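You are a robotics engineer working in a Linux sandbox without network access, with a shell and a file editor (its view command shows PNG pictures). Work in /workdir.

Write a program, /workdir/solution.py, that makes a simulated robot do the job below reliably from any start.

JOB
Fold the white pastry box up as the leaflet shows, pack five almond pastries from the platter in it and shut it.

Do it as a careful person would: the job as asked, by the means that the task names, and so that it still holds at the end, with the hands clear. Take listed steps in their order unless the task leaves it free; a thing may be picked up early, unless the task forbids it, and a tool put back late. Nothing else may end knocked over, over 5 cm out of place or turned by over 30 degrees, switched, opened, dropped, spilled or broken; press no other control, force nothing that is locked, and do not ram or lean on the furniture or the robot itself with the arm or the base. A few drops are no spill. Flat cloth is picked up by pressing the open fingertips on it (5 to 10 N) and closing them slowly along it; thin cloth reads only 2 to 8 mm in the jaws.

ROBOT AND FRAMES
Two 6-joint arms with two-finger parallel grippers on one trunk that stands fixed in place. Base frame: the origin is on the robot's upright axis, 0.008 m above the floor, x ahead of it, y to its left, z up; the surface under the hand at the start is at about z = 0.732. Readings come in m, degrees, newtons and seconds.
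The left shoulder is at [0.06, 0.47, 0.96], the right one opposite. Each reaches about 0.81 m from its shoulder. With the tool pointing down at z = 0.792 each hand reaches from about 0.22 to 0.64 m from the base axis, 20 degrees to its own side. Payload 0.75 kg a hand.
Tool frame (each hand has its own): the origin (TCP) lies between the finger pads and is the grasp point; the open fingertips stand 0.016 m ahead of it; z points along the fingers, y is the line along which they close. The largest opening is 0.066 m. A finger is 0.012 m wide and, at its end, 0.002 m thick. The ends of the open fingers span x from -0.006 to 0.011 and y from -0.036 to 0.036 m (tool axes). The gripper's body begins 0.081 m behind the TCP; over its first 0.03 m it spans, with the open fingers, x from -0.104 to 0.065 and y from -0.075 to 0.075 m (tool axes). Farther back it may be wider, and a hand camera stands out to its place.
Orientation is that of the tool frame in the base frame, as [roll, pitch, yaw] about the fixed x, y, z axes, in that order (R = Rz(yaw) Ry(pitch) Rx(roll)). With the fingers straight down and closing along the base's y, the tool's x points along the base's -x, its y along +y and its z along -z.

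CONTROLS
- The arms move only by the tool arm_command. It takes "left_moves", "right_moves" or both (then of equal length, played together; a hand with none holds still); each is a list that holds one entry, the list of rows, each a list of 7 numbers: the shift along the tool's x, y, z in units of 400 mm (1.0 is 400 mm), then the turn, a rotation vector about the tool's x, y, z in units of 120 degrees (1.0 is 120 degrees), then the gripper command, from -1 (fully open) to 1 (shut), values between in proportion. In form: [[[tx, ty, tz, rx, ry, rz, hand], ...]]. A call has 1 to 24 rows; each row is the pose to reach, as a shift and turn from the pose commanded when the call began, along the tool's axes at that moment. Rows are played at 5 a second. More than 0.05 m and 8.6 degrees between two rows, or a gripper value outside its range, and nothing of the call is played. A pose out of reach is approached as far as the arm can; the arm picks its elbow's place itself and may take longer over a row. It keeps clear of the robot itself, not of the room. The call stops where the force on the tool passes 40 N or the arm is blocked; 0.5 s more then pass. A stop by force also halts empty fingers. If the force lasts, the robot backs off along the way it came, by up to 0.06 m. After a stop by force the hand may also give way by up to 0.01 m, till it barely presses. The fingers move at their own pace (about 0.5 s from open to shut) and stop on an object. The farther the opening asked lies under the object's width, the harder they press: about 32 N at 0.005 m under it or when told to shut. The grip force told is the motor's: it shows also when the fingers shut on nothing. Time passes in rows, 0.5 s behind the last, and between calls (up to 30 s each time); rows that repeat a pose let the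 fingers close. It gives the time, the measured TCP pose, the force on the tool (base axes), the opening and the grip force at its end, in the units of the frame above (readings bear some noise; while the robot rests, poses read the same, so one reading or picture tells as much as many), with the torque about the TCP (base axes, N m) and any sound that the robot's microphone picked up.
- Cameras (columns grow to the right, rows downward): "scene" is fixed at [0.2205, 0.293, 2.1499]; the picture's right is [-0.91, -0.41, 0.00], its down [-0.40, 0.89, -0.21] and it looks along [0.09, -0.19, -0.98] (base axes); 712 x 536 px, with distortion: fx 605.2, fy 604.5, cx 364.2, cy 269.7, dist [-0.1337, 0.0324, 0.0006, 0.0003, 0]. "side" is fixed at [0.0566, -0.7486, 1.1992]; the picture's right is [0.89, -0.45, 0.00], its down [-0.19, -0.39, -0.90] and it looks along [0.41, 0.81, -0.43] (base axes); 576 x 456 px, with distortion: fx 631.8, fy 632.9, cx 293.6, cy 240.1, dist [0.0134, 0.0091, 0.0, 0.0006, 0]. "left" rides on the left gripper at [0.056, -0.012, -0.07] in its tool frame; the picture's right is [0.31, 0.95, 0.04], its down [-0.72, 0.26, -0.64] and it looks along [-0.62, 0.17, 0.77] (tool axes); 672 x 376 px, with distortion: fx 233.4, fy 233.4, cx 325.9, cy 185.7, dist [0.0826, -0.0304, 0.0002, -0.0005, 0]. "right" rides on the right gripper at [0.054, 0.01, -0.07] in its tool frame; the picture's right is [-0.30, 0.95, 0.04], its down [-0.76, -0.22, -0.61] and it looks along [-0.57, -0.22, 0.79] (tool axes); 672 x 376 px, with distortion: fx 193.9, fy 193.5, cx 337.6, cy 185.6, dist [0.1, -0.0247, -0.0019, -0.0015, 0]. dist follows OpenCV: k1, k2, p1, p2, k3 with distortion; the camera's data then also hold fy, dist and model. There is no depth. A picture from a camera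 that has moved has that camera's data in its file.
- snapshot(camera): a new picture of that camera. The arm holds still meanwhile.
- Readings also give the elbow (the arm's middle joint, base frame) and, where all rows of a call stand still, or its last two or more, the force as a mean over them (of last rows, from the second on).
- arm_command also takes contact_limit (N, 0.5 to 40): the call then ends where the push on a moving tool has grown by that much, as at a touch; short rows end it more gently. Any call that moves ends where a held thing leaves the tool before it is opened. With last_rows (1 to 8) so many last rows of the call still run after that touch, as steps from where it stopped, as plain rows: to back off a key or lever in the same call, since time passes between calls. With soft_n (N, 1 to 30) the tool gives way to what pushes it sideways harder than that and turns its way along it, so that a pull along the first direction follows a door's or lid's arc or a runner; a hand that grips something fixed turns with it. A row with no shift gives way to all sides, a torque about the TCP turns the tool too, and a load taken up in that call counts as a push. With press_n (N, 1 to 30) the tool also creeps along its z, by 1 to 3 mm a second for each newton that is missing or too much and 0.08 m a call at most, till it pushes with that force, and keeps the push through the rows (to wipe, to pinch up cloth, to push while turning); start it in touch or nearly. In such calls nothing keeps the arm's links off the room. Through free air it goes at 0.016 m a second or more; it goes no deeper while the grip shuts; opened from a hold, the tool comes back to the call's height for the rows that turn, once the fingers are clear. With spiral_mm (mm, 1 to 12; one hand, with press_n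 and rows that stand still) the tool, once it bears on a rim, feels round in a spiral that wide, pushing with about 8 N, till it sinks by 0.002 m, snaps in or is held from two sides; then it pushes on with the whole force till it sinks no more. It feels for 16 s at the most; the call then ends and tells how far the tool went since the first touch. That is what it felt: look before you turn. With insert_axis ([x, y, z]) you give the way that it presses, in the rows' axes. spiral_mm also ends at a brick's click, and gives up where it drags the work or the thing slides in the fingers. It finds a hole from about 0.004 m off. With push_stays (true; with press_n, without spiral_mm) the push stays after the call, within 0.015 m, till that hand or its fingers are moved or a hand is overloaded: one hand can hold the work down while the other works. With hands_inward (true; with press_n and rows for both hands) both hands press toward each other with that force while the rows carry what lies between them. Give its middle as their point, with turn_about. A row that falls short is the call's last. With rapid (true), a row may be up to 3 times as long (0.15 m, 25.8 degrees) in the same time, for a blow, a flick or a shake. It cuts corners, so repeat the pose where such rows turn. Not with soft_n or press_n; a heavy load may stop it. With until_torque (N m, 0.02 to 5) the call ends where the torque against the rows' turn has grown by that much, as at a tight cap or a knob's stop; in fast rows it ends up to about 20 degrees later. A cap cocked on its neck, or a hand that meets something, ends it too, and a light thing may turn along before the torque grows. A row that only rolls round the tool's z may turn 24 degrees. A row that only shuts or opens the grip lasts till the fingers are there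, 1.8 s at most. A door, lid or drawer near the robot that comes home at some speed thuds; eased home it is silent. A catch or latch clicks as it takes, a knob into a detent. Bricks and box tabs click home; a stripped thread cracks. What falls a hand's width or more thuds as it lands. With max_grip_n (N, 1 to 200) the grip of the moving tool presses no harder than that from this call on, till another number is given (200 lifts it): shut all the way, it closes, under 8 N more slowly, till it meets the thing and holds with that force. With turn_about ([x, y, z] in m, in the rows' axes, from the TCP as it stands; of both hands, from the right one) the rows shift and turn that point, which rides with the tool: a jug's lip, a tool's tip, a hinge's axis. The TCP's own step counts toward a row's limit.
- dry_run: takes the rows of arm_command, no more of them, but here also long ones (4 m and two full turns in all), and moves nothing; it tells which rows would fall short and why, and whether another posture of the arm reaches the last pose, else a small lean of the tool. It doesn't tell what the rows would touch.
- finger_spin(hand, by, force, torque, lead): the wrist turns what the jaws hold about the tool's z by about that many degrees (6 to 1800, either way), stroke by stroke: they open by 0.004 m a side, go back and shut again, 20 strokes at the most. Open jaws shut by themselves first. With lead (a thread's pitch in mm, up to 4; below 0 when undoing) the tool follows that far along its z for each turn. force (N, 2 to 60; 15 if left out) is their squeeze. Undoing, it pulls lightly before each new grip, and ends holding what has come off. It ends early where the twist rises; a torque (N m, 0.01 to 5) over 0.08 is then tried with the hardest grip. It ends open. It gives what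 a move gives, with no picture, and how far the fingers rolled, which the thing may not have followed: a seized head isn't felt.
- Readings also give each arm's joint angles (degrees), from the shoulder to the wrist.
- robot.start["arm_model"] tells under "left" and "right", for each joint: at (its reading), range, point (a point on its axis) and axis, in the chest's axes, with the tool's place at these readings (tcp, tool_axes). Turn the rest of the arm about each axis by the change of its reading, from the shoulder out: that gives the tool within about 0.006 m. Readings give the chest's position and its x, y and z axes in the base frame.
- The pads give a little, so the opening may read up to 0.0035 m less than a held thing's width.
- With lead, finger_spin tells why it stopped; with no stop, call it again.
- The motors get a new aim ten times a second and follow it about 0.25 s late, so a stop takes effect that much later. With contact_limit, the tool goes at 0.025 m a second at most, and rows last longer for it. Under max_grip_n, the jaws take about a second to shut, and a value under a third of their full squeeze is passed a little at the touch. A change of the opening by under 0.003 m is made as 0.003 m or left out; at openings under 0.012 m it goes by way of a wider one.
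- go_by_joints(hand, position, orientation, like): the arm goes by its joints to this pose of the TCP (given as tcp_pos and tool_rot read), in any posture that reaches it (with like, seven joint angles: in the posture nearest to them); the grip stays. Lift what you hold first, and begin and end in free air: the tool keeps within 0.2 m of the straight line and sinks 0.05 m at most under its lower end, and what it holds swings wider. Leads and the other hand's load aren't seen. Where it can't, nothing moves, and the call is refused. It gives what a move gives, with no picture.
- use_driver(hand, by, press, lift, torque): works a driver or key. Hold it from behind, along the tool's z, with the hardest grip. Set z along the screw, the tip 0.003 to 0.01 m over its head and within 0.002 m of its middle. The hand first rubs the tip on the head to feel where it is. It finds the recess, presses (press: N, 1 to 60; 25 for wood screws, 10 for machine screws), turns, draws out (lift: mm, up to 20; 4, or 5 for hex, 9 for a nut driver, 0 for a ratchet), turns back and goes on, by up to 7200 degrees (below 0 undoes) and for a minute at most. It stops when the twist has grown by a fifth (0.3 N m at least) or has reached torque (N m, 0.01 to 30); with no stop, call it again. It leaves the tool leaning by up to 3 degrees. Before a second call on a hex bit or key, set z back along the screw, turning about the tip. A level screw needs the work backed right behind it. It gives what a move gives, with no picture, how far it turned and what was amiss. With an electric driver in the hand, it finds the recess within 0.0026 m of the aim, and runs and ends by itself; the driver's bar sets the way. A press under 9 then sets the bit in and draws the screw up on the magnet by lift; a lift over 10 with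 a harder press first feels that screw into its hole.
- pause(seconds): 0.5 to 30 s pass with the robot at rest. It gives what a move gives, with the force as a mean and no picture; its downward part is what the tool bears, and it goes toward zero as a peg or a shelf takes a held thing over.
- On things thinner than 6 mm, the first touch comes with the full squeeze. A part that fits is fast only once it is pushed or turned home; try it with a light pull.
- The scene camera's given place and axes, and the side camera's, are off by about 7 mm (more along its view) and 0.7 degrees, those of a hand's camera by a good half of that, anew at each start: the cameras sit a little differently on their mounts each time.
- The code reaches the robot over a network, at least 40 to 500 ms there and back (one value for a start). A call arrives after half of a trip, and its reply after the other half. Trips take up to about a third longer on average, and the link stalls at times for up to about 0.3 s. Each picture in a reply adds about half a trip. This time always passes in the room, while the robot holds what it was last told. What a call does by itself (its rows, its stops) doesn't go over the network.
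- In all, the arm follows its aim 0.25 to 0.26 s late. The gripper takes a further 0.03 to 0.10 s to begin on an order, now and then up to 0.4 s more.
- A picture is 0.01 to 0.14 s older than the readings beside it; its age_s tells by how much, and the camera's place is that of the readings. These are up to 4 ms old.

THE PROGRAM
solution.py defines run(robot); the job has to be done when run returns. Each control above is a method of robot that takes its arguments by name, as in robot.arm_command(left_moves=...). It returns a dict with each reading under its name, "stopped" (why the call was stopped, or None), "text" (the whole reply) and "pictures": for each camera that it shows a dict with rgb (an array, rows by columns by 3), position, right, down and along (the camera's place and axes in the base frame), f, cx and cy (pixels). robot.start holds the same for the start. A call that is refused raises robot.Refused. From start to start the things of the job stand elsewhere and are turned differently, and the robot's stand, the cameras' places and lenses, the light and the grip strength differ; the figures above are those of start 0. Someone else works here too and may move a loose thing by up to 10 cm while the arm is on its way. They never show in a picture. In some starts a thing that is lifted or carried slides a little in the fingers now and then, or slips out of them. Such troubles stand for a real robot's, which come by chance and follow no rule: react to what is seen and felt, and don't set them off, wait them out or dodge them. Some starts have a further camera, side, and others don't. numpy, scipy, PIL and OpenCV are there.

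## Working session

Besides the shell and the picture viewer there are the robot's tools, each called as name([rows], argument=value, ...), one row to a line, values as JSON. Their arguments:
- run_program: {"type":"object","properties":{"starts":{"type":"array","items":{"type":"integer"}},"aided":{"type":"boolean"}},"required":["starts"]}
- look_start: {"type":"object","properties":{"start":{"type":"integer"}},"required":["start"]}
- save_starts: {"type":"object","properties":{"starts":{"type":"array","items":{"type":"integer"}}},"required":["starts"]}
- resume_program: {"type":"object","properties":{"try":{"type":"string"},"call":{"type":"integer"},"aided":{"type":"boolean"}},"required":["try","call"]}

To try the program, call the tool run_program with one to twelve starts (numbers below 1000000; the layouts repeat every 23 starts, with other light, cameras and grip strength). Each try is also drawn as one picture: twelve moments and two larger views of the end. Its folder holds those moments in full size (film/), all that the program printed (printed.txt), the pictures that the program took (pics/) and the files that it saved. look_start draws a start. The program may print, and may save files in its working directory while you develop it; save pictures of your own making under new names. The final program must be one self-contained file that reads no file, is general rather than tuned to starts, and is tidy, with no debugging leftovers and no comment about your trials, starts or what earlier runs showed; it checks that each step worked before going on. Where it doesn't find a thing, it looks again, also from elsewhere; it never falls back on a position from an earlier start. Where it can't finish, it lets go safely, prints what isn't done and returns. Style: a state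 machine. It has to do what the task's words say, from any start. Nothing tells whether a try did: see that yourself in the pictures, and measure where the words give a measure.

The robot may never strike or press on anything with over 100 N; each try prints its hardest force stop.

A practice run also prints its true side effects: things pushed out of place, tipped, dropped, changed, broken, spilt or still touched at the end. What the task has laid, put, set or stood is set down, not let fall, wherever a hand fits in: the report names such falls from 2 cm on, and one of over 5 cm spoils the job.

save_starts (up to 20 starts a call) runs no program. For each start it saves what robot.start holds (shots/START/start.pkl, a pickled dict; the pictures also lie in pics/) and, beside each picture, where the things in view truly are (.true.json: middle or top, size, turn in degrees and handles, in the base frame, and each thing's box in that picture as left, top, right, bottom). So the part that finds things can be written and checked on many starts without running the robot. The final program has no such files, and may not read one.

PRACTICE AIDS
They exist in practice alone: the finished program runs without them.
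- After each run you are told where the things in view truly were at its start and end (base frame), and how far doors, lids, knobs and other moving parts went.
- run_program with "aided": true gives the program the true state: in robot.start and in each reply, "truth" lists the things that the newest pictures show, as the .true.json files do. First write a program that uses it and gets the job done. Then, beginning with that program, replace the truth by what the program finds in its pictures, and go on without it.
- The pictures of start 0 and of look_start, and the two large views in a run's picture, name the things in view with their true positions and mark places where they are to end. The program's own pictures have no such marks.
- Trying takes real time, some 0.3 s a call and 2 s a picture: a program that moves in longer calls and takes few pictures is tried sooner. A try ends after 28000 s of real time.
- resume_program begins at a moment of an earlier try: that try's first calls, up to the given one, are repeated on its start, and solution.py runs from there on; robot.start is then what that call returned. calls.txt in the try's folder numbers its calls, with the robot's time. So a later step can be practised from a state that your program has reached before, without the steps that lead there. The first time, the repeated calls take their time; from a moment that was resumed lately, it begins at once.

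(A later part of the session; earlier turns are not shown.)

```bash
cd /workdir; wc -l src/*.py exp/*.py; ls tools
```

```text
   193 src/arm.py
    88 src/base.py
   160 src/box.py
    60 src/crust.py
    58 src/dev.py
   548 src/fold.py
   133 src/job.py
    74 src/kin.py
   119 src/pack.py
   264 src/room.py
   159 src/see.py
   141 src/track.py
   134 src/view.py
   225 src/watch.py
     1 exp/all.py
    91 exp/common.py
    35 exp/common2.py
   116 exp/common_old.py
    18 exp/dbg.py
    21 exp/dbg2.py
    16 exp/e1.py
    15 exp/e10.py
     8 exp/e11.py
    19 exp/e12.py
    28 exp/e2.py
    28 exp/e3.py
    13 exp/e4.py
     5 exp/e5.py
    16 exp/e6.py
    24 exp/e7.py
    39 exp/e8.py
    18 exp/e9.py
     2 exp/model.py
    21 exp/s1.py
     1 exp/state.py
  2891 total
allv.pkl
boxes.pkl
brief.sh
cal.py
data.py
ed.py
evalcrust.py
evaltrack.py
fing.py
fit0.py
fri.py
lib.py
mk.sh
mock.py
mockall.sh
mont.py
mx.sh
out.sh
plan.py
recal.py
rs.py
show.py
u.py
```

```bash
cd /workdir; cat src/job.py
```

```text
class State(enum.Enum):
    """The steps of the job, each with the number of turns that it may take."""

    SURVEY = ("finding the flat box", 4)
    SIDES = ("folding the sides up", 30)
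    EARS = ("folding the ears in", 16)
    FRONT = ("raising the front wall", 6)
    CREASE = ("bending the inner wall", 6)
    LOCK = ("locking the inner wall", 12)
    WINGS = ("folding the wings and the flap", 14)
    LID = ("raising the lid", 10)
    PACK = ("packing the pastries", 18)
    SHUT = ("shutting the box", 7)
    DONE = ("", 1)


class Job(Packer):
    """The state machine. In each turn, a state does the next thing that the box is seen to lack, or hands on."""

    def __init__(self, robot):
        super().__init__(robot)
        self.state, self.turns, self.presses = State.SURVEY, collections.Counter(), 0

    def run(self):
        while self.state is not State.DONE and self.turns[self.state] < self.state.value[1] and self.turn():
            self.turns[self.state] += 1
        self.let_go(self.right, self.left)
        self.attempt(self.park, *self.arms)
        if self.state is not State.DONE:
            print("Not done:", ", ".join(state.value[0] for state in list(State)[list(State).index(self.state):-1]))

    def turn(self):
        """One turn of the present state, and a look at what came of it; tells whether the job can go on."""
        drags = self.drags
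        following = self.attempt(getattr(self, "on_" + self.state.name.lower() + "_state"))
        self.drags *= self.drags > drags
        self.state = following or self.state
        return following or self.state is State.SURVEY or any(self.attempt(look) for look in (self.watch, self.search, self.search))

    def attempt(self, action, *arguments):
        """The result of the action, or None if the box had to be moved first or something went wrong."""
        try:
            return action(*arguments)
        except Cramped as cramped:
            self.attempt(self.drag, *cramped.args)
        except Trouble as trouble:
            print(f"While {self.state.value[0]}: {trouble}")
            self.let_go(self.right, self.left)

    def on_survey_state(self):
        self.calibrate()
        return State.SIDES

    def on_sides_state(self):
        angles = self.box.angles
        sides = [side for side in ("near", "far") if angles[side + " side"] < (80 if self.strokes[side + " side"] < 2 else 74)
                 or not self.strokes[side + " side"]]
        for side in sorted(sides, key=lambda side: angles[side + " side"] + angles[side + " back ear"] < 10):
            wall, ear = side + " side", side + " back ear"
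            try:
                if angles[wall] > 12:
                    return self.press_over(wall) if angles[wall] > 60 else self.turn_up(wall, 139, 0 if angles[wall] < 45 else -12)
                return self.raise_by_ear(side) if angles[ear] > 10 else self.lift_ear(ear)
            except Stuck:
                continue
        if min(angles["near side"], angles["far side"]) < 74:
            raise Stuck("there is no room for the hand")
        return State.EARS

    def on_ears_state(self):
        for name in ("far back ear", "near back ear", "near front ear", "far front ear"):
            if self.box.angles[name] < 74:
                return self.twist_ear(name)
        return State.FRONT

    def on_front_state(self):
        return self.raise_front() if self.box.angles["front"] < 30 else State.CREASE

    def on_crease_state(self):
        return self.crease_front() if self.box.angles["rim"] + self.box.angles["inner"] < 42 else State.LOCK

    def on_lock_state(self):
        if not self.box.locked:
            self.heard, self.presses = "", 0
            return self.lock_front()
        if self.presses >= (1 if self.heard.count("click") >= 2 else 3):
            return State.WINGS
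        self.seat_front()
        self.presses += 1

    def on_wings_state(self):
        angles = self.box.angles
        strokes = [(name, *rest) for name, least, *rest in (("far wing", 45, 140, 3), ("near wing", 45, 140, 3), ("flap", 40, 98, 1))
                   if angles[name] < least]
        if strokes:
            return self.fold_lid(strokes)
        for name in ("near wing", "far wing"):
            if angles[name] < 87:
                return self.press_over(name)
        return State.LID

    def on_lid_state(self):
        if self.box.angles["back"] > 34:
            return State.PACK
        if self.box.angles["back"] > 12:
            return self.stand_lid()
        raising, shutting = self.plan_raising(), self.plan_shutting()
        for tasks in ([*self.plan_packing(), *raising, *shutting], [*raising, *shutting], raising):
            try:
                self.make_room(*tasks)
            except Stuck:
                continue
            return self.lift_lid()
        raise Stuck("there is no room for the hands")

    def on_pack_state(self):
        self.find_pastries()
        if sum(map(self.packed, self.pastries)) == PASTRIES:
            return State.SHUT
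        platter = self.things.pop()
        try:
            self.pack_one()
        finally:
            self.things.append(platter)

    def on_shut_state(self):
        return self.shut_lid() if self.box.angles["back"] + self.box.angles["lid"] < 172 else State.DONE


def run(robot):
    Job(robot).run()
```

```bash
cd /workdir; cat src/base.py src/box.py
```

```text
import collections
import enum
import itertools
import re

import numpy as np
import cv2
from scipy import ndimage, optimize
from scipy.spatial.transform import Rotation

HANDS = ("left", "right")
TIP = 0.016
OPEN = 0.066
UP = np.array([0.0, 0.0, 1.0])
DOWN = np.diag([-1.0, 1.0, -1.0])


def vec(*a):
    return np.array(a, float)


def unit(v):
    return v / np.linalg.norm(v)


def turn(axis, degrees):
    x, y, z = unit(np.asarray(axis, float))
    K, a = np.array([[0, -z, y], [z, 0, -x], [-y, x, 0]]), np.radians(degrees)[..., None, None]
    return np.eye(3) + np.sin(a) * K + (1 - np.cos(a)) * K @ K


def rotvec(R):
    return Rotation.from_matrix(R).as_rotvec(degrees=True)


def yaw_of(T):
    return np.degrees(np.arctan2(T[1, 0], T[0, 0]))


def frame(R=np.eye(3), p=(0, 0, 0)):
    T = np.zeros((*R.shape[:-2], 4, 4))
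    T[..., :3, :3], T[..., :3, 3], T[..., 3, 3] = R, p, 1
    return T


def inv(T):
    return frame(T[:3, :3].T, -T[:3, :3].T @ T[:3, 3])


def apply(T, P):
    return np.asarray(P, float) @ T[:3, :3].T + T[:3, 3]


def about(point, axis, degrees):
    R = turn(axis, degrees)
    return frame(R, np.asarray(point) - R @ np.asarray(point))


def shift(*p):
    return frame(p=np.ravel(p))


def blend(A, B, t):
    R = A[:3, :3] @ Rotation.from_rotvec(t * rotvec(A[:3, :3].T @ B[:3, :3]), degrees=True).as_matrix()
    return frame(R, (1 - t) * A[:3, 3] + t * B[:3, 3])


def tool_axes(z, y):
    z = unit(np.asarray(z, float))
    y = unit(y - z * np.dot(y, z))
    return np.column_stack([np.cross(y, z), y, z])


def sin(degrees):
    return np.sin(np.radians(degrees))


def cos(degrees):
    return np.cos(np.radians(degrees))


def motion(x):
    """A turn (rotation vector, degrees) and a shift (mm) as a frame."""
    return frame(Rotation.from_rotvec(x[:3], degrees=True).as_matrix(), np.asarray(x[3:]) / 1000)


def amounts(T):
    return np.r_[rotvec(T[:3, :3]), 1000 * T[:3, 3]]


PASTRIES = 5
CARD = 0.003
HALF = CARD / 2
FOOT = (0, -0.0931, -HALF)
LOCKED = {"front": 90, "rim": 90, "inner": 90, "near front ear": 90, "far front ear": 90}
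SPRUNG = {"front": 52, "rim": 53, "inner": 57}


def mirrored(half):
    return half + [(-x, y) for x, y in half[::-1]]


def blank():
    """The die-cut blank: name -> (parent, hinge point, outward direction, outline), flat, in mm.

    x runs from the near side to the far side, y from the front wall to the lid.
    """
    parts = {
        "floor": (None, (0, 0), (0, 1), mirrored([(111.5, -91.6), (111.5, 91.6)])),
        "front": ("floor", (0, -91.6), (0, -1), mirrored([(111.5, -140.8), (111.5, -91.6)])),
        "rim": ("front", (0, -140.8), (0, -1), mirrored([(109.2, -147.5), (109.2, -140.8)])),
        "inner": ("rim", (0, -147.5), (0, -1),
                  mirrored([(45, -195.1), (45, -198.2), (78, -198.2), (78, -195.1), (106.4, -195.1), (108.9, -147.5)])),
        "back": ("floor", (0, 91.6), (0, 1), mirrored([(111.5, 91.6), (111.5, 140.8)])),
        "lid": ("back", (0, 140.8), (0, 1), mirrored([(107.5, 140.8), (107.5, 314)])),
        "flap": ("lid", (0, 314), (0, 1), mirrored([(102.7, 314), (91, 355.3)])),
    }
    for side, s in (("near", -1), ("far", 1)):
        for name, parent, hinge, out, outline in (
                ("side", "floor", (111.5, 0), (1, 0), [(111.5, -88.2), (161.1, -88.2), (161.1, 88.2), (111.5, 88.2)]),
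                ("front ear", side + " side", (136.8, -88.2), (0, -1),
                 [(113.8, -148.6), (149, -148.6), (159.2, -130), (159.2, -88.2), (113.8, -88.2)]),
                ("back ear", side + " side", (136.8, 88.2), (0, 1),
                 [(113.8, 88.2), (159.2, 88.2), (159.2, 126), (149, 144.4), (113.8, 144.4)]),
                ("wing", "lid", (106.6, 227.5), (1, 0),
                 [(106.6, 146), (118, 149.5), (128, 158), (138.2, 171.9), (148.5, 191.2), (148.5, 291.7), (106.6, 307.8)])):
            parts[f"{side} {name}"] = (parent, (s * hinge[0], hinge[1]), (s * out[0], out[1]),
                                       [(s * x, y) for x, y in outline][::s])
    return parts


def straddle(H, inner, tilt, gap, along=0.0):
    """Fingers across a crease H: the inner fingertip at (y, z) = inner, the closing line raised by tilt."""
    y, z = vec(0, cos(tilt), sin(tilt)), vec(0, sin(tilt), -cos(tilt))
    return H @ frame(tool_axes(z, y), vec(along, *inner) + y * gap / 2)


class Panel:
    """A stiff part of the blank. Its frame: x along its crease, y across the panel, z to the box's inside."""

    def __init__(self, parent, hinge, out, outline):
        self.parent = parent
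        self.flat = frame(tool_axes(UP, vec(*out, 0)), vec(*hinge, 0) / 1000)
        self.outline = apply(inv(self.flat), np.c_[outline, np.zeros(len(outline))] / 1000)
        self.length = self.outline[:, 1].max()
        self.middle = self.outline[self.outline[:, 1] > self.length - 0.001, 0].mean()
        marks, ways = [], []
        for a, b in zip(self.outline, np.roll(self.outline, -1, 0)):
            count = int(np.linalg.norm(b - a) / 0.004)
            marks.extend(np.linspace(a, b, count + 1)[1:-1])
            ways.extend([unit(b - a)] * (count - 1))
        self.marks, self.ways = np.array(marks), np.array(ways)


PANELS = {name: Panel(*data) for name, data in blank().items()}


class Box:
    """Where the box's floor is and how far each crease is bent."""

    LINKS = [(list(PANELS).index(panel.parent), inv(PANELS[panel.parent].flat) @ panel.flat)
             for panel in PANELS.values() if panel.parent]

    def __init__(self, pose, angles=None):
        self.pose = pose
        self.angles = {name: 0.0 for name in PANELS} | (angles or {})

    def frames(self):
        frames = frame(turn((1, 0, 0), list(self.angles.values())))
        frames[0] = self.pose
        for k, (parent, link) in enumerate(self.LINKS, 1):
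            frames[k] = frames[parent] @ link @ frames[k]
        return frames

    def panel(self, name):
        return self.frames()[list(PANELS).index(name)]

    def crease(self, name):
        """The frame that the panel would have if its own crease were flat."""
        return self.bent({name: 0}).panel(name)

    def astride(self, name, height, along=0.0):
        """Fingers astride a standing panel, their tips `height` from its crease."""
        angle = self.angles[name]
        return straddle(self.crease(name), (height * cos(angle), height * sin(angle)), angle - 90, 0, along)

    @property
    def locked(self):
        return self.angles["front"] + self.angles["rim"] + self.angles["inner"] > 255

    @property
    def tipped(self):
        return self.pose[2, 1] > 0.05

    @property
    def standing_sides(self):
        return [name for name in ("near side", "far side") if self.angles[name] > 55]

    def bent(self, angles):
        return Box(self.pose, self.angles | angles)

    def faces(self, eye):
        """For each panel, the frame of the face that is seen from the eye."""
        frames = self.frames()
        frames[:, :3, 3] += HALF * frames[:, :3, 2] * np.sign(((eye - frames[:, :3, 3]) * frames[:, :3, 2]).sum(1))[:, None]
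        return dict(zip(PANELS, frames))

    def drawing(self, eye):
        """The (label, corners) of the faces seen from the eye, hindmost first."""
        faces = [(k, apply(T, PANELS[name].outline)) for k, (name, T) in enumerate(self.faces(eye).items(), 1)]
        return sorted(faces, key=lambda face: face[1][:, 2].mean() - 0.1 * np.linalg.norm(face[1].mean(0) - eye))

    def blocks(self):
        return [block(T, panel.outline.min(0), panel.outline.max(0)) for T, panel in zip(self.frames(), PANELS.values())]

    def rim(self):
        """Points along the edges of all panels."""
        return np.vstack([apply(T, np.linspace(panel.outline, np.roll(panel.outline, 1, 0), 8).reshape(-1, 3))
                          for T, panel in zip(self.frames(), PANELS.values())])


class Pastry:
    """A pastry's frame: x along it, z up, in its middle."""

    LENGTH, WIDTH, HEIGHT = 0.099, 0.0345, 0.0235
    HALF = vec(LENGTH, WIDTH, HEIGHT) / 2
    WAYS = np.array([unit(way) for way in itertools.product((-1, -0.1, 0.1, 1), repeat=3)])

    def __init__(self, pose):
        self.pose = pose

    def skin(self):
        """Points on the rounded corners."""
        return apply(self.pose, np.sign(self.WAYS) * (self.HALF - 0.009) + 0.009 * self.WAYS)

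    def hold(self, tilt):
        """Fingers across the pastry, their tips close over what it lies on."""
        depth = (self.HEIGHT / 2 - 0.003 - self.WIDTH / 2 * abs(sin(tilt))) / cos(tilt)
        return self.pose @ frame(turn((1, 0, 0), tilt) @ DOWN) @ shift(0, 0, depth)

    def rolled(self, angle):
        """The pastry rolled about its length and raised so that it rests on its edge."""
        rise = (self.WIDTH * abs(sin(angle)) - self.HEIGHT * (1 - cos(angle))) / 2
        return Pastry(self.pose @ frame(turn((1, 0, 0), angle), (0, 0, rise)))

    def lies_at(self, other):
        D = inv(other.pose) @ self.pose
        return abs(D[0, 3]) < 0.016 and abs(D[1, 3]) < 0.013 and abs(D[1, 0]) < sin(14)
```

```bash
cd /workdir; sed -n 215,548p src/fold.py
```

```text
        """In the front crease's (y, z): a point on the inner wall's outside, with the creases so bent."""
        box = self.box.bent({"front": front, "rim": rim, "inner": inner})
        return apply(inv(box.crease("front")) @ box.panel("inner"), (0, 0.0476 - inset, -HALF))[1:]

    def pin(self, u, v):
        """Both fingertips on the flat card, side by side across the box."""
        return self.box.pose @ frame(tool_axes(-UP, vec(1, 0, 0)), (u, v, HALF))

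    def press(self, task, force):
        F = task.frames[1]
        path = self.approach(task, alone=False).to(shift(0.006 * UP) @ F, step=0.02)
        self.play(path.to(F, push=-force * UP, rows=3).to())

    def crease_front(self):
        """Pinch the front flap just under its two creases and lean it over, so that the lower one keeps a bend."""
        arm, H, angles = self.left, self.box.crease("front"), self.box.angles

        def tip(front, reach=0.044):
            return reach * vec(cos(front), sin(front)) + HALF * vec(-sin(front), cos(front))

        def holding(front, tilt, reach=0.046):
            return straddle(H, tip(front, reach), tilt, CARD, 0.025)

        front, (y, z) = angles["front"], self.front_point(*(angles[name] for name in SPRUNG)) - tip(angles["front"])
        first = np.clip(np.degrees(np.arctan2(z, y)) - 75, -40, 0)
        spread, start = max(0, y * cos(first) + z * sin(first)), holding(front, first, 0.044)
        wide = start @ shift(0, spread / 2, 0)
        task = Task(arm, [wide, holding(27, first), holding(27, 45)], min(OPEN, spread + 0.02), 20, -0.07 * wide[:3, 2])
        self.play(self.approach(task).to(wide, step=0.015).to().to(start, 0, -2 * UP, rows=5).to()); self.note('pinched', arm)
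        self.check_grip(arm, "front flap", most=0.012)
        self.play(Path(arm).to(holding(min(front, 27), first + 10), push=-11 * UP, rows=7).to(holding(27, 45), degrees=3.8)); self.note('creased', arm)
        self.take(self.robot.pause(seconds=10))
        self.play(Path(arm).to(holding(36, 12), push=0, degrees=4))
        self.withdraw(arm, 0.03, by=0.07)
        angles.update(front=36, rim=52, inner=12)

    def rolling(self, front, total):
        """One fingertip near the inner wall's edge and the other finger on the front wall's outside: the frame and the gap."""
        rim = np.interp(total - front, (0, 64, 108, 160, 180), (0, 52, 88, 88, 72))
        tip = self.front_point(front, rim, total - front - rim, 0.008)
        y, z = 0.037 * vec(cos(front), sin(front)) + (HALF, 0) - tip
        tilt = np.clip(np.degrees(np.arctan2(z, y)), -42, 6)
        gap = y / cos(tilt) if tilt > -42 else 0.05
        return straddle(self.box.crease("front"), tip, tilt, gap), gap

    def lock_front(self):
        """The left hand pins the box; the right stands the front up, rolls the inner wall over and squeezes it home."""
        arm, angles, inward = self.right, self.box.angles, self.box.pose[:3, 1]
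        front, hook = angles["front"], angles["rim"] + angles["inner"]
        totals = np.maximum.accumulate(np.minimum(185, (front + hook, 78 + hook, 88 + hook, 165)))
        stages = np.c_[(front, max(front, 60), 85, 86), totals]
        frames = [self.rolling(*stage)[0] for stage in [*stages, (90, 195), (90, 230), (90, 270)]]
        before = shift(-0.018 * inward) @ frames[0]
        pinning = Task(self.left, [self.pin(0, 0.045)], 0.04, (-35,), 0.06)
        task = Task(arm, [before, *frames, self.on_front(10)], 0.05, 30, 0.03, partner=pinning)
        self.make_room(pinning, task)
        self.press(pinning, 18)
        path = self.approach(task, alone=False).to(before, self.rolling(*stages[0])[1], step=0.012).to(frames[0], step=0.008)
        for a, b in zip(stages, stages[1:]):
            for stage in np.linspace(a, b, int(np.abs(b - a).max() / 4) + 3)[1:]:
                path.to(*self.rolling(*stage), np.interp(stage[0], (60, 85), (0, 4)) * inward)
        self.play(path); self.note('stood', arm)
        latched = self.roll_over(totals[-1]) and self.latch()
        free = shift(-0.003 * inward) @ self.on_front(0, arm.tips[2, 3] - self.table + 0.004, OPEN)
        self.play(Path(arm).to(push=-2 * UP).to(free, OPEN, push=0, rows=7).to()); self.note('released', arm)
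        self.withdraw(arm, by=0.08)
        self.withdraw(self.left, by=0.08)
        angles.update(LOCKED if latched else SPRUNG)

    def roll_over(self, total):
        """Press and then squeeze the inner wall round, step by step as it gives way, with the front wall held upright."""
        arm, H, force, backing, stalls = self.right, self.box.crease("front"), 9, 5, 0
        while total < 244 and stalls < 4:
            F, gap = self.rolling(np.interp(total, (172, 184), (86, 90.5)), total + 8)
            squeeze = force * max(0, sin(total - 180)) / 1500
            push = -backing * H[:3, 1] - force * max(0.3, cos(total - 180)) * UP
            self.play(Path(arm).to(F, max(0, gap - squeeze), push, rows=3).to())
            inner, outer = apply(inv(H) @ arm.tips, [(0, -arm.gap / 2, 0), (0, arm.gap / 2, 0)])
            y, z = inner[1:] - (-0.006, 0.0495)
            now = np.degrees(np.arctan2(z, y)) % 360 + 2 if np.hypot(y, z) < 0.048 or z > -0.02 else 180 + np.degrees(np.arccos(min(1, -y / 0.048)))
            behind = outer[1] - apply(inv(H) @ F, (0, gap / 2, 0))[1]
            self.note(f'{force} {backing:.0f} N {now:.0f}', arm)
            stalls += force == 24
            force = min(24, force + 3) if now < total + 4 else max(9, force - 5)
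            total, backing = max(now, total + 1), np.clip(backing + 900 * behind, 0, 16)
        return total >= 244

    def latch(self):
        """Squeeze the double wall and rock the fingers, which works the tabs over the floor and into their slots."""
        arm, outward = self.right, -self.box.pose[:3, 1]
        for height in (0.011, 0.011, 0.006, 0.006, 0.006):
            if height < 0.01 and arm.gap > 0.0098 and arm.tips[2, 3] > self.box.pose[2, 3] + 0.008:
                self.play(Path(arm).to(self.on_front(4, height, 0.028), 0.028, push=-8 * UP, rows=4).to(rows=3)); self.note('low', arm)
            path = Path(arm).to(self.on_front(10, height), 0, -2 * UP, rows=4).to()
            self.play(path.to(self.on_front(-5, height), push=7 * outward, rows=6).to(rows=2)); self.note('squeezed', arm)
            self.play(Path(arm).to(self.on_front(10, height - 0.002), push=-18 * UP, rows=7).to(rows=4)); self.note('home', arm)
            if "click" in self.heard:
                break
        return "click" in self.heard or arm.gap < 0.0102

    def on_front(self, tilt, height=0.007, gap=0.0097):
        """Fingers astride the double front wall, the outer one on its outside."""
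        return straddle(self.box.crease("front"), (HALF, height), tilt, -gap)

    def seat_front(self):
        """Press on top of the front wall so that its tabs go right into their slots."""
        F = self.pin(0, -0.0868) @ shift(0, 0, -0.051)
        task = Task(self.left, [F], 0.06, 20, 0.03)
        self.make_room(task)
        self.press(task, 10); self.note('top', self.left)
        self.play(Path(self.left).to(push=-18 * UP, rows=2).to(rows=3).to(push=-26 * UP, rows=2).to(rows=6)); self.note('top', self.left)
        self.withdraw(self.left, by=0.04)

    def holding_front(self, *poses):
        """The task of holding the front wall while the box goes through these poses."""
        frames = [pose @ inv(self.box.pose) @ self.on_front(-5 if pose[2, 1] > 0.05 else 6) for pose in poses]
        return Task(self.right, frames, 0.03, (20, -20), 0.06 * (poses[0][2, 1] < 0.05), False)

    def take_front(self, *poses):
        """Grip the double front wall with the right hand, so that it can bring the box to these poses."""
        path = self.approach(self.holding_front(self.box.pose, *poses), alone=False)
        path.to(shift(0.055 * UP) @ self.on_front(0)).to().to(self.on_front(0), step=0.012)
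        self.play(path.to(push=-3 * UP).to(gap=0, rows=3).to().to(push=-10 * UP)); self.note('pinch', self.right)
        self.check_grip(self.right, "front wall", 0.005, 0.014)

    def carry(self, pose):
        """With the front wall in the right hand, slide the box and tip it on its front edge."""
        tilts = [-5 if T[2, 1] > 0.05 else 6 for T in (self.box.pose, pose)]
        path = Path(self.right).to(self.on_front(min(tilts)), push=-9 * UP, degrees=4)
        self.box.pose = pose
        self.play(path.to(self.on_front(min(tilts)), step=0.008, degrees=3).to(self.on_front(tilts[1]), degrees=4).to())

    def round_edge(self, name, tilt, slant, depth=0.031):
        """Fingers round the edge of a wing or the flap, which meets the closing line at `slant`."""
        H, a = self.box.crease(name), tilt + slant
        edge = PANELS[name].length * vec(cos(a), sin(a)) + HALF * vec(sin(a), -cos(a))
        return straddle(H, edge + depth * vec(sin(tilt), -cos(tilt)), tilt, -opening(slant, depth), PANELS[name].middle)

    def plan_aloft(self, name, goal):
        H, angle = self.box.crease(name), self.box.angles[name]
        wide = straddle(H, (0.002, 0.006), angle - 30, OPEN, PANELS[name].middle)
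        frames = [self.round_edge(name, *grip) for grip in ((angle - 50, 50), (angle - 50, 90), (goal - 87, 90))]
        return Task(self.left, [wide, *frames], OPEN, 40, 0.045 * H[:3, 2])

    def present(self, flat, tips, *tasks):
        """Carry the box near the pose `flat`, tipped by an angle within `tips`, to where these tasks are easy."""
        def place(x, y, yaw, tip):
            return shift(x / 1000, y / 1000, 0) @ flat @ about(FOOT, UP, yaw / 3) @ about(FOOT, (1, 0, 0), tip / 2)

        def moving(poses):
            return self.holding_front(self.box.pose, *poses).as_held()

        holding, yaw = Task(self.right, [self.on_front(-5 if tips[0] else 6)], 0.01, 0, 0, False).as_held(), yaw_of(flat)
        ease, way = self.best_place([holding, *tasks], moving, place, (-100, -120, -75 - 3 * yaw, 2 * tips[0]), (100, 100, 120 - 3 * yaw, 2 * tips[1]))
        if ease < -0.1:
            raise Stuck("there is no room to fold the lid")
        for pose in way:
            self.carry(pose)
        P('present', round(ease, 1), len(way), I(mm(way[-1][:3, 3])), I(rotvec(way[-1][:3, :3])))

    def fold_lid(self, strokes):
        """The right hand tips the box forward, so that its lid floats, and the left makes these (panel, goal, hold) strokes."""
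        flat = self.box.pose
        tipped = [flat @ about(FOOT, UP, yaw - yaw_of(flat)) @ about(FOOT, (1, 0, 0), 15) for yaw in (-5, 38)]
        self.make_room(self.holding_front(flat, *tipped))
        self.take_front(*tipped)
        try:
            for name, goal, hold in strokes:
                self.lookout(self.left)
                self.present(flat, (10, 30), self.plan_aloft(name, goal))
                self.see(self.left); self.note('tipped', self.right)
                self.fold_aloft(name, goal, hold)
        finally:
            self.let_go(self.left)
            self.lookout(self.left)
            self.present(flat, (0, 0))
        self.withdraw(self.right, 0.03)

    def fold_aloft(self, name, goal, hold):
        """Close the fingers round a panel of the floating lid and turn it over its crease."""
        arm, task, first, last = self.left, self.plan_aloft(name, goal), self.box.angles[name] - 50, goal - 87
        path = self.approach(task, alone=False).to(task.frames[1], step=0.012).to(task.frames[2], opening(50, 0.031), rows=5)
        for slant in span(50, 90, 3.5):
            path.to(self.round_edge(name, first, slant), max(0, opening(slant, 0.031) - 0.010))
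        self.play(path.to(gap=0, rows=2)); self.note('shut', arm, self.right)
        self.check_grip(arm, name, most=0.02)
        path = Path(arm)
        for tilt in span(first, last, 4.5):
            path.to(self.round_edge(name, tilt, 90))
        self.play(path); self.note('top', arm, self.right)
        self.take(self.robot.pause(seconds=hold))
        path = Path(arm)
        for tilt in span(last, 0.58 * goal - 90, 6):
            path.to(self.round_edge(name, tilt, 90))
        self.play(path.to(gap=0.03, rows=3).to().to(path.end[0] @ shift(0, 0, -0.055), step=0.015))
        self.box.angles[name] = 0.55 * goal

    def behind_lid(self, back, lid, reach=0.153, off=0.0):
        """Fingertips on the lid's outside, `reach` from its crease, with the back wall and the lid so bent."""
        point = apply(self.box.bent({"back": back, "lid": lid}).panel("lid"), (0, reach, -HALF - off))
        lean = np.interp(back + lid, (85, 170), (50, 40))
        axes = self.box.pose[:3, :3] @ turn((1, 0, 0), -lean) @ tool_axes(-UP, vec(1, 0, 0))
        return frame(axes, point) @ shift(0.0049 * np.interp(back + lid + lean, (170, 190), (1, -1)), 0, 0)

    def plan_raising(self, start=21):
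        """The tasks of pinning the floor, of lifting the lid by a wing, and of standing it up from `start` on."""
        arm, box, options = self.left, self.box, []
        H = box.crease("back")
        for wing in ("near wing", "far wing"):
            F = box.astride(wing, 0.013, apply(inv(box.crease(wing)) @ box.panel("lid"), (0, 0.075, 0))[0])
            F = about(F[:3, 3], H[:3, 0], -33) @ F
            options.append(Task(arm, [F, swung(H, 70 - box.angles["back"]) @ F], 0.03, 0, -0.055 * F[:3, 2]))
        lifting = max(options, key=lambda task: self.choose(task)[0])
        arc = [self.behind_lid(a, 6, off=0.020 * np.tan(np.radians(max(0, 49 - a)))) for a in span(start - 17, 88, 4)]
        arc += [self.behind_lid(90, a) for a in (10, 14, 18, 22)]
        return Task(self.right, [self.pin(0, 0.0)], 0.04, (30,), 0.06), lifting, Task(arm, arc, 0.04, 0, -0.04 * arc[0][:3, 2])

    def lift_lid(self):
        """The right hand pins the floor and the left lifts the lid by a wing."""
        arm, H, (pinning, lifting, _) = self.left, self.box.crease("back"), self.plan_raising()
        start = self.box.angles["back"]
        self.press(pinning, 15)
        F, path = lifting.frames[1], self.approach(lifting, alone=False)
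        self.play(path.to(F, step=0.015).to(gap=0, rows=3).to())
        self.check_grip(arm, "wing")
        path = Path(arm)
        for a in [*span(start, 70, 4), *[70] * 10, *span(70, 32, 4)]:
            path.to(swung(H, a - start) @ F)
        self.play(path); self.note('lifted', arm)
        self.withdraw(arm, 0.025, by=0.05)
        self.withdraw(self.right, by=0.08)
        self.box.angles.update(back=21, lid=4)

    def stand_lid(self):
        """The right hand pins the floor; the left gets behind the lifted lid and stands it up."""
        arm, (pinning, _, standing) = self.left, self.plan_raising(self.box.angles["back"])
        self.press(pinning, 15)
        path = self.approach(standing, alone=False)
        for F in standing.frames[1:]:
            path.to(F, step=0.012)
        self.play(path.to()); self.note('up', arm)
        self.take(self.robot.pause(seconds=10))
        path = Path(arm)
        for a in span(100, 48, 5):
            path.to(self.behind_lid(a, 6))
        self.play(path.to(path.end[0] @ shift(0, 0, -0.05), step=0.02))
        self.withdraw(self.right, by=0.08)
        self.box.angles.update(back=42, lid=8)

    def before_front(self, v, height):
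        """Fingertips side by side, coming from in front of the box."""
        return self.box.pose @ frame(turn((1, 0, 0), 45) @ tool_axes(-UP, vec(1, 0, 0)), (SHUTTING_LINE, v, height)) @ shift(-0.0049, 0, 0)

    def press_over(self, name, goal=156, hold=10):
        """Take a standing side or wing by its edge and carry that over inward; this splays the ears of a side."""
        arm, H, angle = self.left, self.box.crease(name), self.box.angles[name]
        along, reach = PANELS[name].middle, PANELS[name].length - 0.007

        def holding(a):
            return straddle(H, reach * vec(cos(a), sin(a)), np.interp(a, (50, 90, 145), (-15, 0, 46)), 0, along)

        path = self.approach(Task(arm, [holding(a) for a in (angle, 110, goal)], 0.03, 20, 0.04))
        self.play(path.to(holding(angle), step=0.015).to().to(gap=0, rows=3).to(rows=4), max_grip_n=12)
        self.check_grip(arm, name)
        path = Path(arm).to(push=-8 * UP)
        for a in span(angle, goal, 5):
            path.to(holding(a), push=-np.interp(a, (90, 130), (8, 14)) * UP)
        self.play(path.to()); self.note('over', arm)
        for force in (18, 22, 26):
            if arm.tips[2, 3] > arm.aim[2, 3] + 0.0015:
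                self.play(Path(arm).to(push=-force * UP, rows=2).to()); self.note('more', arm)
        self.take(self.robot.pause(seconds=hold))
        path = Path(arm)
        for a in span(goal, 0.59 * goal, 6):
            path.to(holding(a), push=-np.interp(a, (100, 160), (2, 12)) * UP)
        self.play(path, max_grip_n=200)
        self.withdraw(arm, 0.025, by=0.04)
        self.box.angles.update({name: 0.59 * goal} | {ear: -37 for ear, panel in PANELS.items() if panel.parent == name})
        self.strokes[name] += 1

    def on_corner(self, lid, flap, reach=0.025):
        """One fingertip on the lid and the other on its flap, `reach` from the crease: the frame and the gap."""
        box = self.box.bent({"back": 88, "lid": lid + 2, "flap": flap})
        low, high = apply(box.panel("flap"), (SHUTTING_LINE, reach, -HALF)), apply(box.panel("lid"), (SHUTTING_LINE, 0.15, -HALF))
        return frame(tool_axes(np.cross(high - low, box.pose[:3, 0]), high - low), (low + high) / 2), np.linalg.norm(high - low)

    def plan_shutting(self, back=42, lid=8):
        """The tasks of stopping the box at its front, of swinging the lid over, and of tucking the flap in."""
        stop, flap = self.before_front(-0.095, 0.04), self.box.angles["flap"]
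        arc = [self.behind_lid(a, lid, np.interp(a, (45, 90), (0.15, 0.08))) for a in span(back - 12, 90, 4)]
        arc += [self.behind_lid(90, a, np.interp(a, (10, 58), (0.08, 0.06))) for a in span(lid, 58, 3)]
        arc = [shift(SHUTTING_LINE * self.box.pose[:3, 0]) @ F for F in arc]
        backing = frame(arc[-1][:3, :3], apply(self.box.pose, (SHUTTING_LINE, 0.0945, 0.038))) @ shift(0.0049, 0, 0)
        taken, gap = self.on_corner(66, flap)
        coming = [frame(taken[:3, :3], self.on_corner(a, flap)[0][:3, 3]) for a in span(48, 66, 3)]
        return (Task(self.right, [stop], 0.04, 0, -0.03 * stop[:3, 2]),
                Task(self.left, [*arc, backing], 0.04, 0, -0.04 * arc[0][:3, 2], False),
                Task(self.right, [*coming, self.on_corner(78, 103)[0]], gap, 40, 0.012, False))

    def shut_lid(self):
        """The left hand swings the lid over and then backs the box; the right tucks the flap in and presses the lid home."""
        left, right, angles, ahead = self.left, self.right, self.box.angles, self.box.pose[:3, 1]
        stopping, swinging, tucking = self.plan_shutting(angles["back"], angles["lid"])
        (_, *arc, backing), (_, *coming, _) = swinging.frames, tucking.frames
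        self.make_room(stopping, swinging, tucking)
        self.play(self.approach(stopping, alone=False).to(stopping.frames[1], step=0.01))
        path = self.approach(swinging, alone=False)
        for F in arc:
            path.to(F, step=0.012)
        self.play(path.to()); self.note('half', left, right)
        angles.update(back=90, lid=58)
        self.play(Path(right).to(self.before_front(-0.14, 0.07), step=0.02))
        path = self.approach(tucking, alone=False)
        for F in coming:
            path.to(F)
        self.play(path.to(push=-3 * UP)); self.note('taken', left, right)
        path = Path(left).to(shift(0.012 * UP + 0.02 * ahead) @ arc[-1], step=0.012).to(shift(0.025 * (UP + ahead)) @ backing, step=0.015)
        self.play(path.to(shift(0.012 * ahead) @ backing, step=0.012).to(backing, step=0.004).to()); self.note('backed', left, right)
        for lid, bend, force in ((68, 80, 4), (70, 95, 7), (73, 102, 9), (76, 102, 9)):
            self.play(Path(right).to(*self.on_corner(lid, bend), force * ahead - 3 * UP, rows=5).to(), Path(left).to(push=-0.7 * force * ahead, rows=5))
            self.note(f'tuck {lid} {bend}', left, right)

        def on_lid(lid):
            point = apply(inv(self.box.pose) @ self.box.bent({"lid": lid}).panel("lid"), (0, 0.155, -HALF))
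            return straddle(self.box.pose, point[1:], 14, -0.05, SHUTTING_LINE)

        self.play(Path(right).to(on_lid(79), 0.05, -3 * UP, rows=6), Path(left).to(push=0, rows=5)); self.note('off', left, right)
        for a in (83, 87, 90):
            self.play(Path(right).to(on_lid(a), push=-3 * UP, rows=3).to()); self.note(f'down {a}', left, right)
        self.take(self.robot.pause(seconds=10))
        self.play(Path(left).to(shift(0.03 * ahead) @ backing, step=0.01))
        self.withdraw(left, by=0.08); self.note('left off')
        self.withdraw(right, by=0.09)
        angles.update(back=90, lid=90)
```

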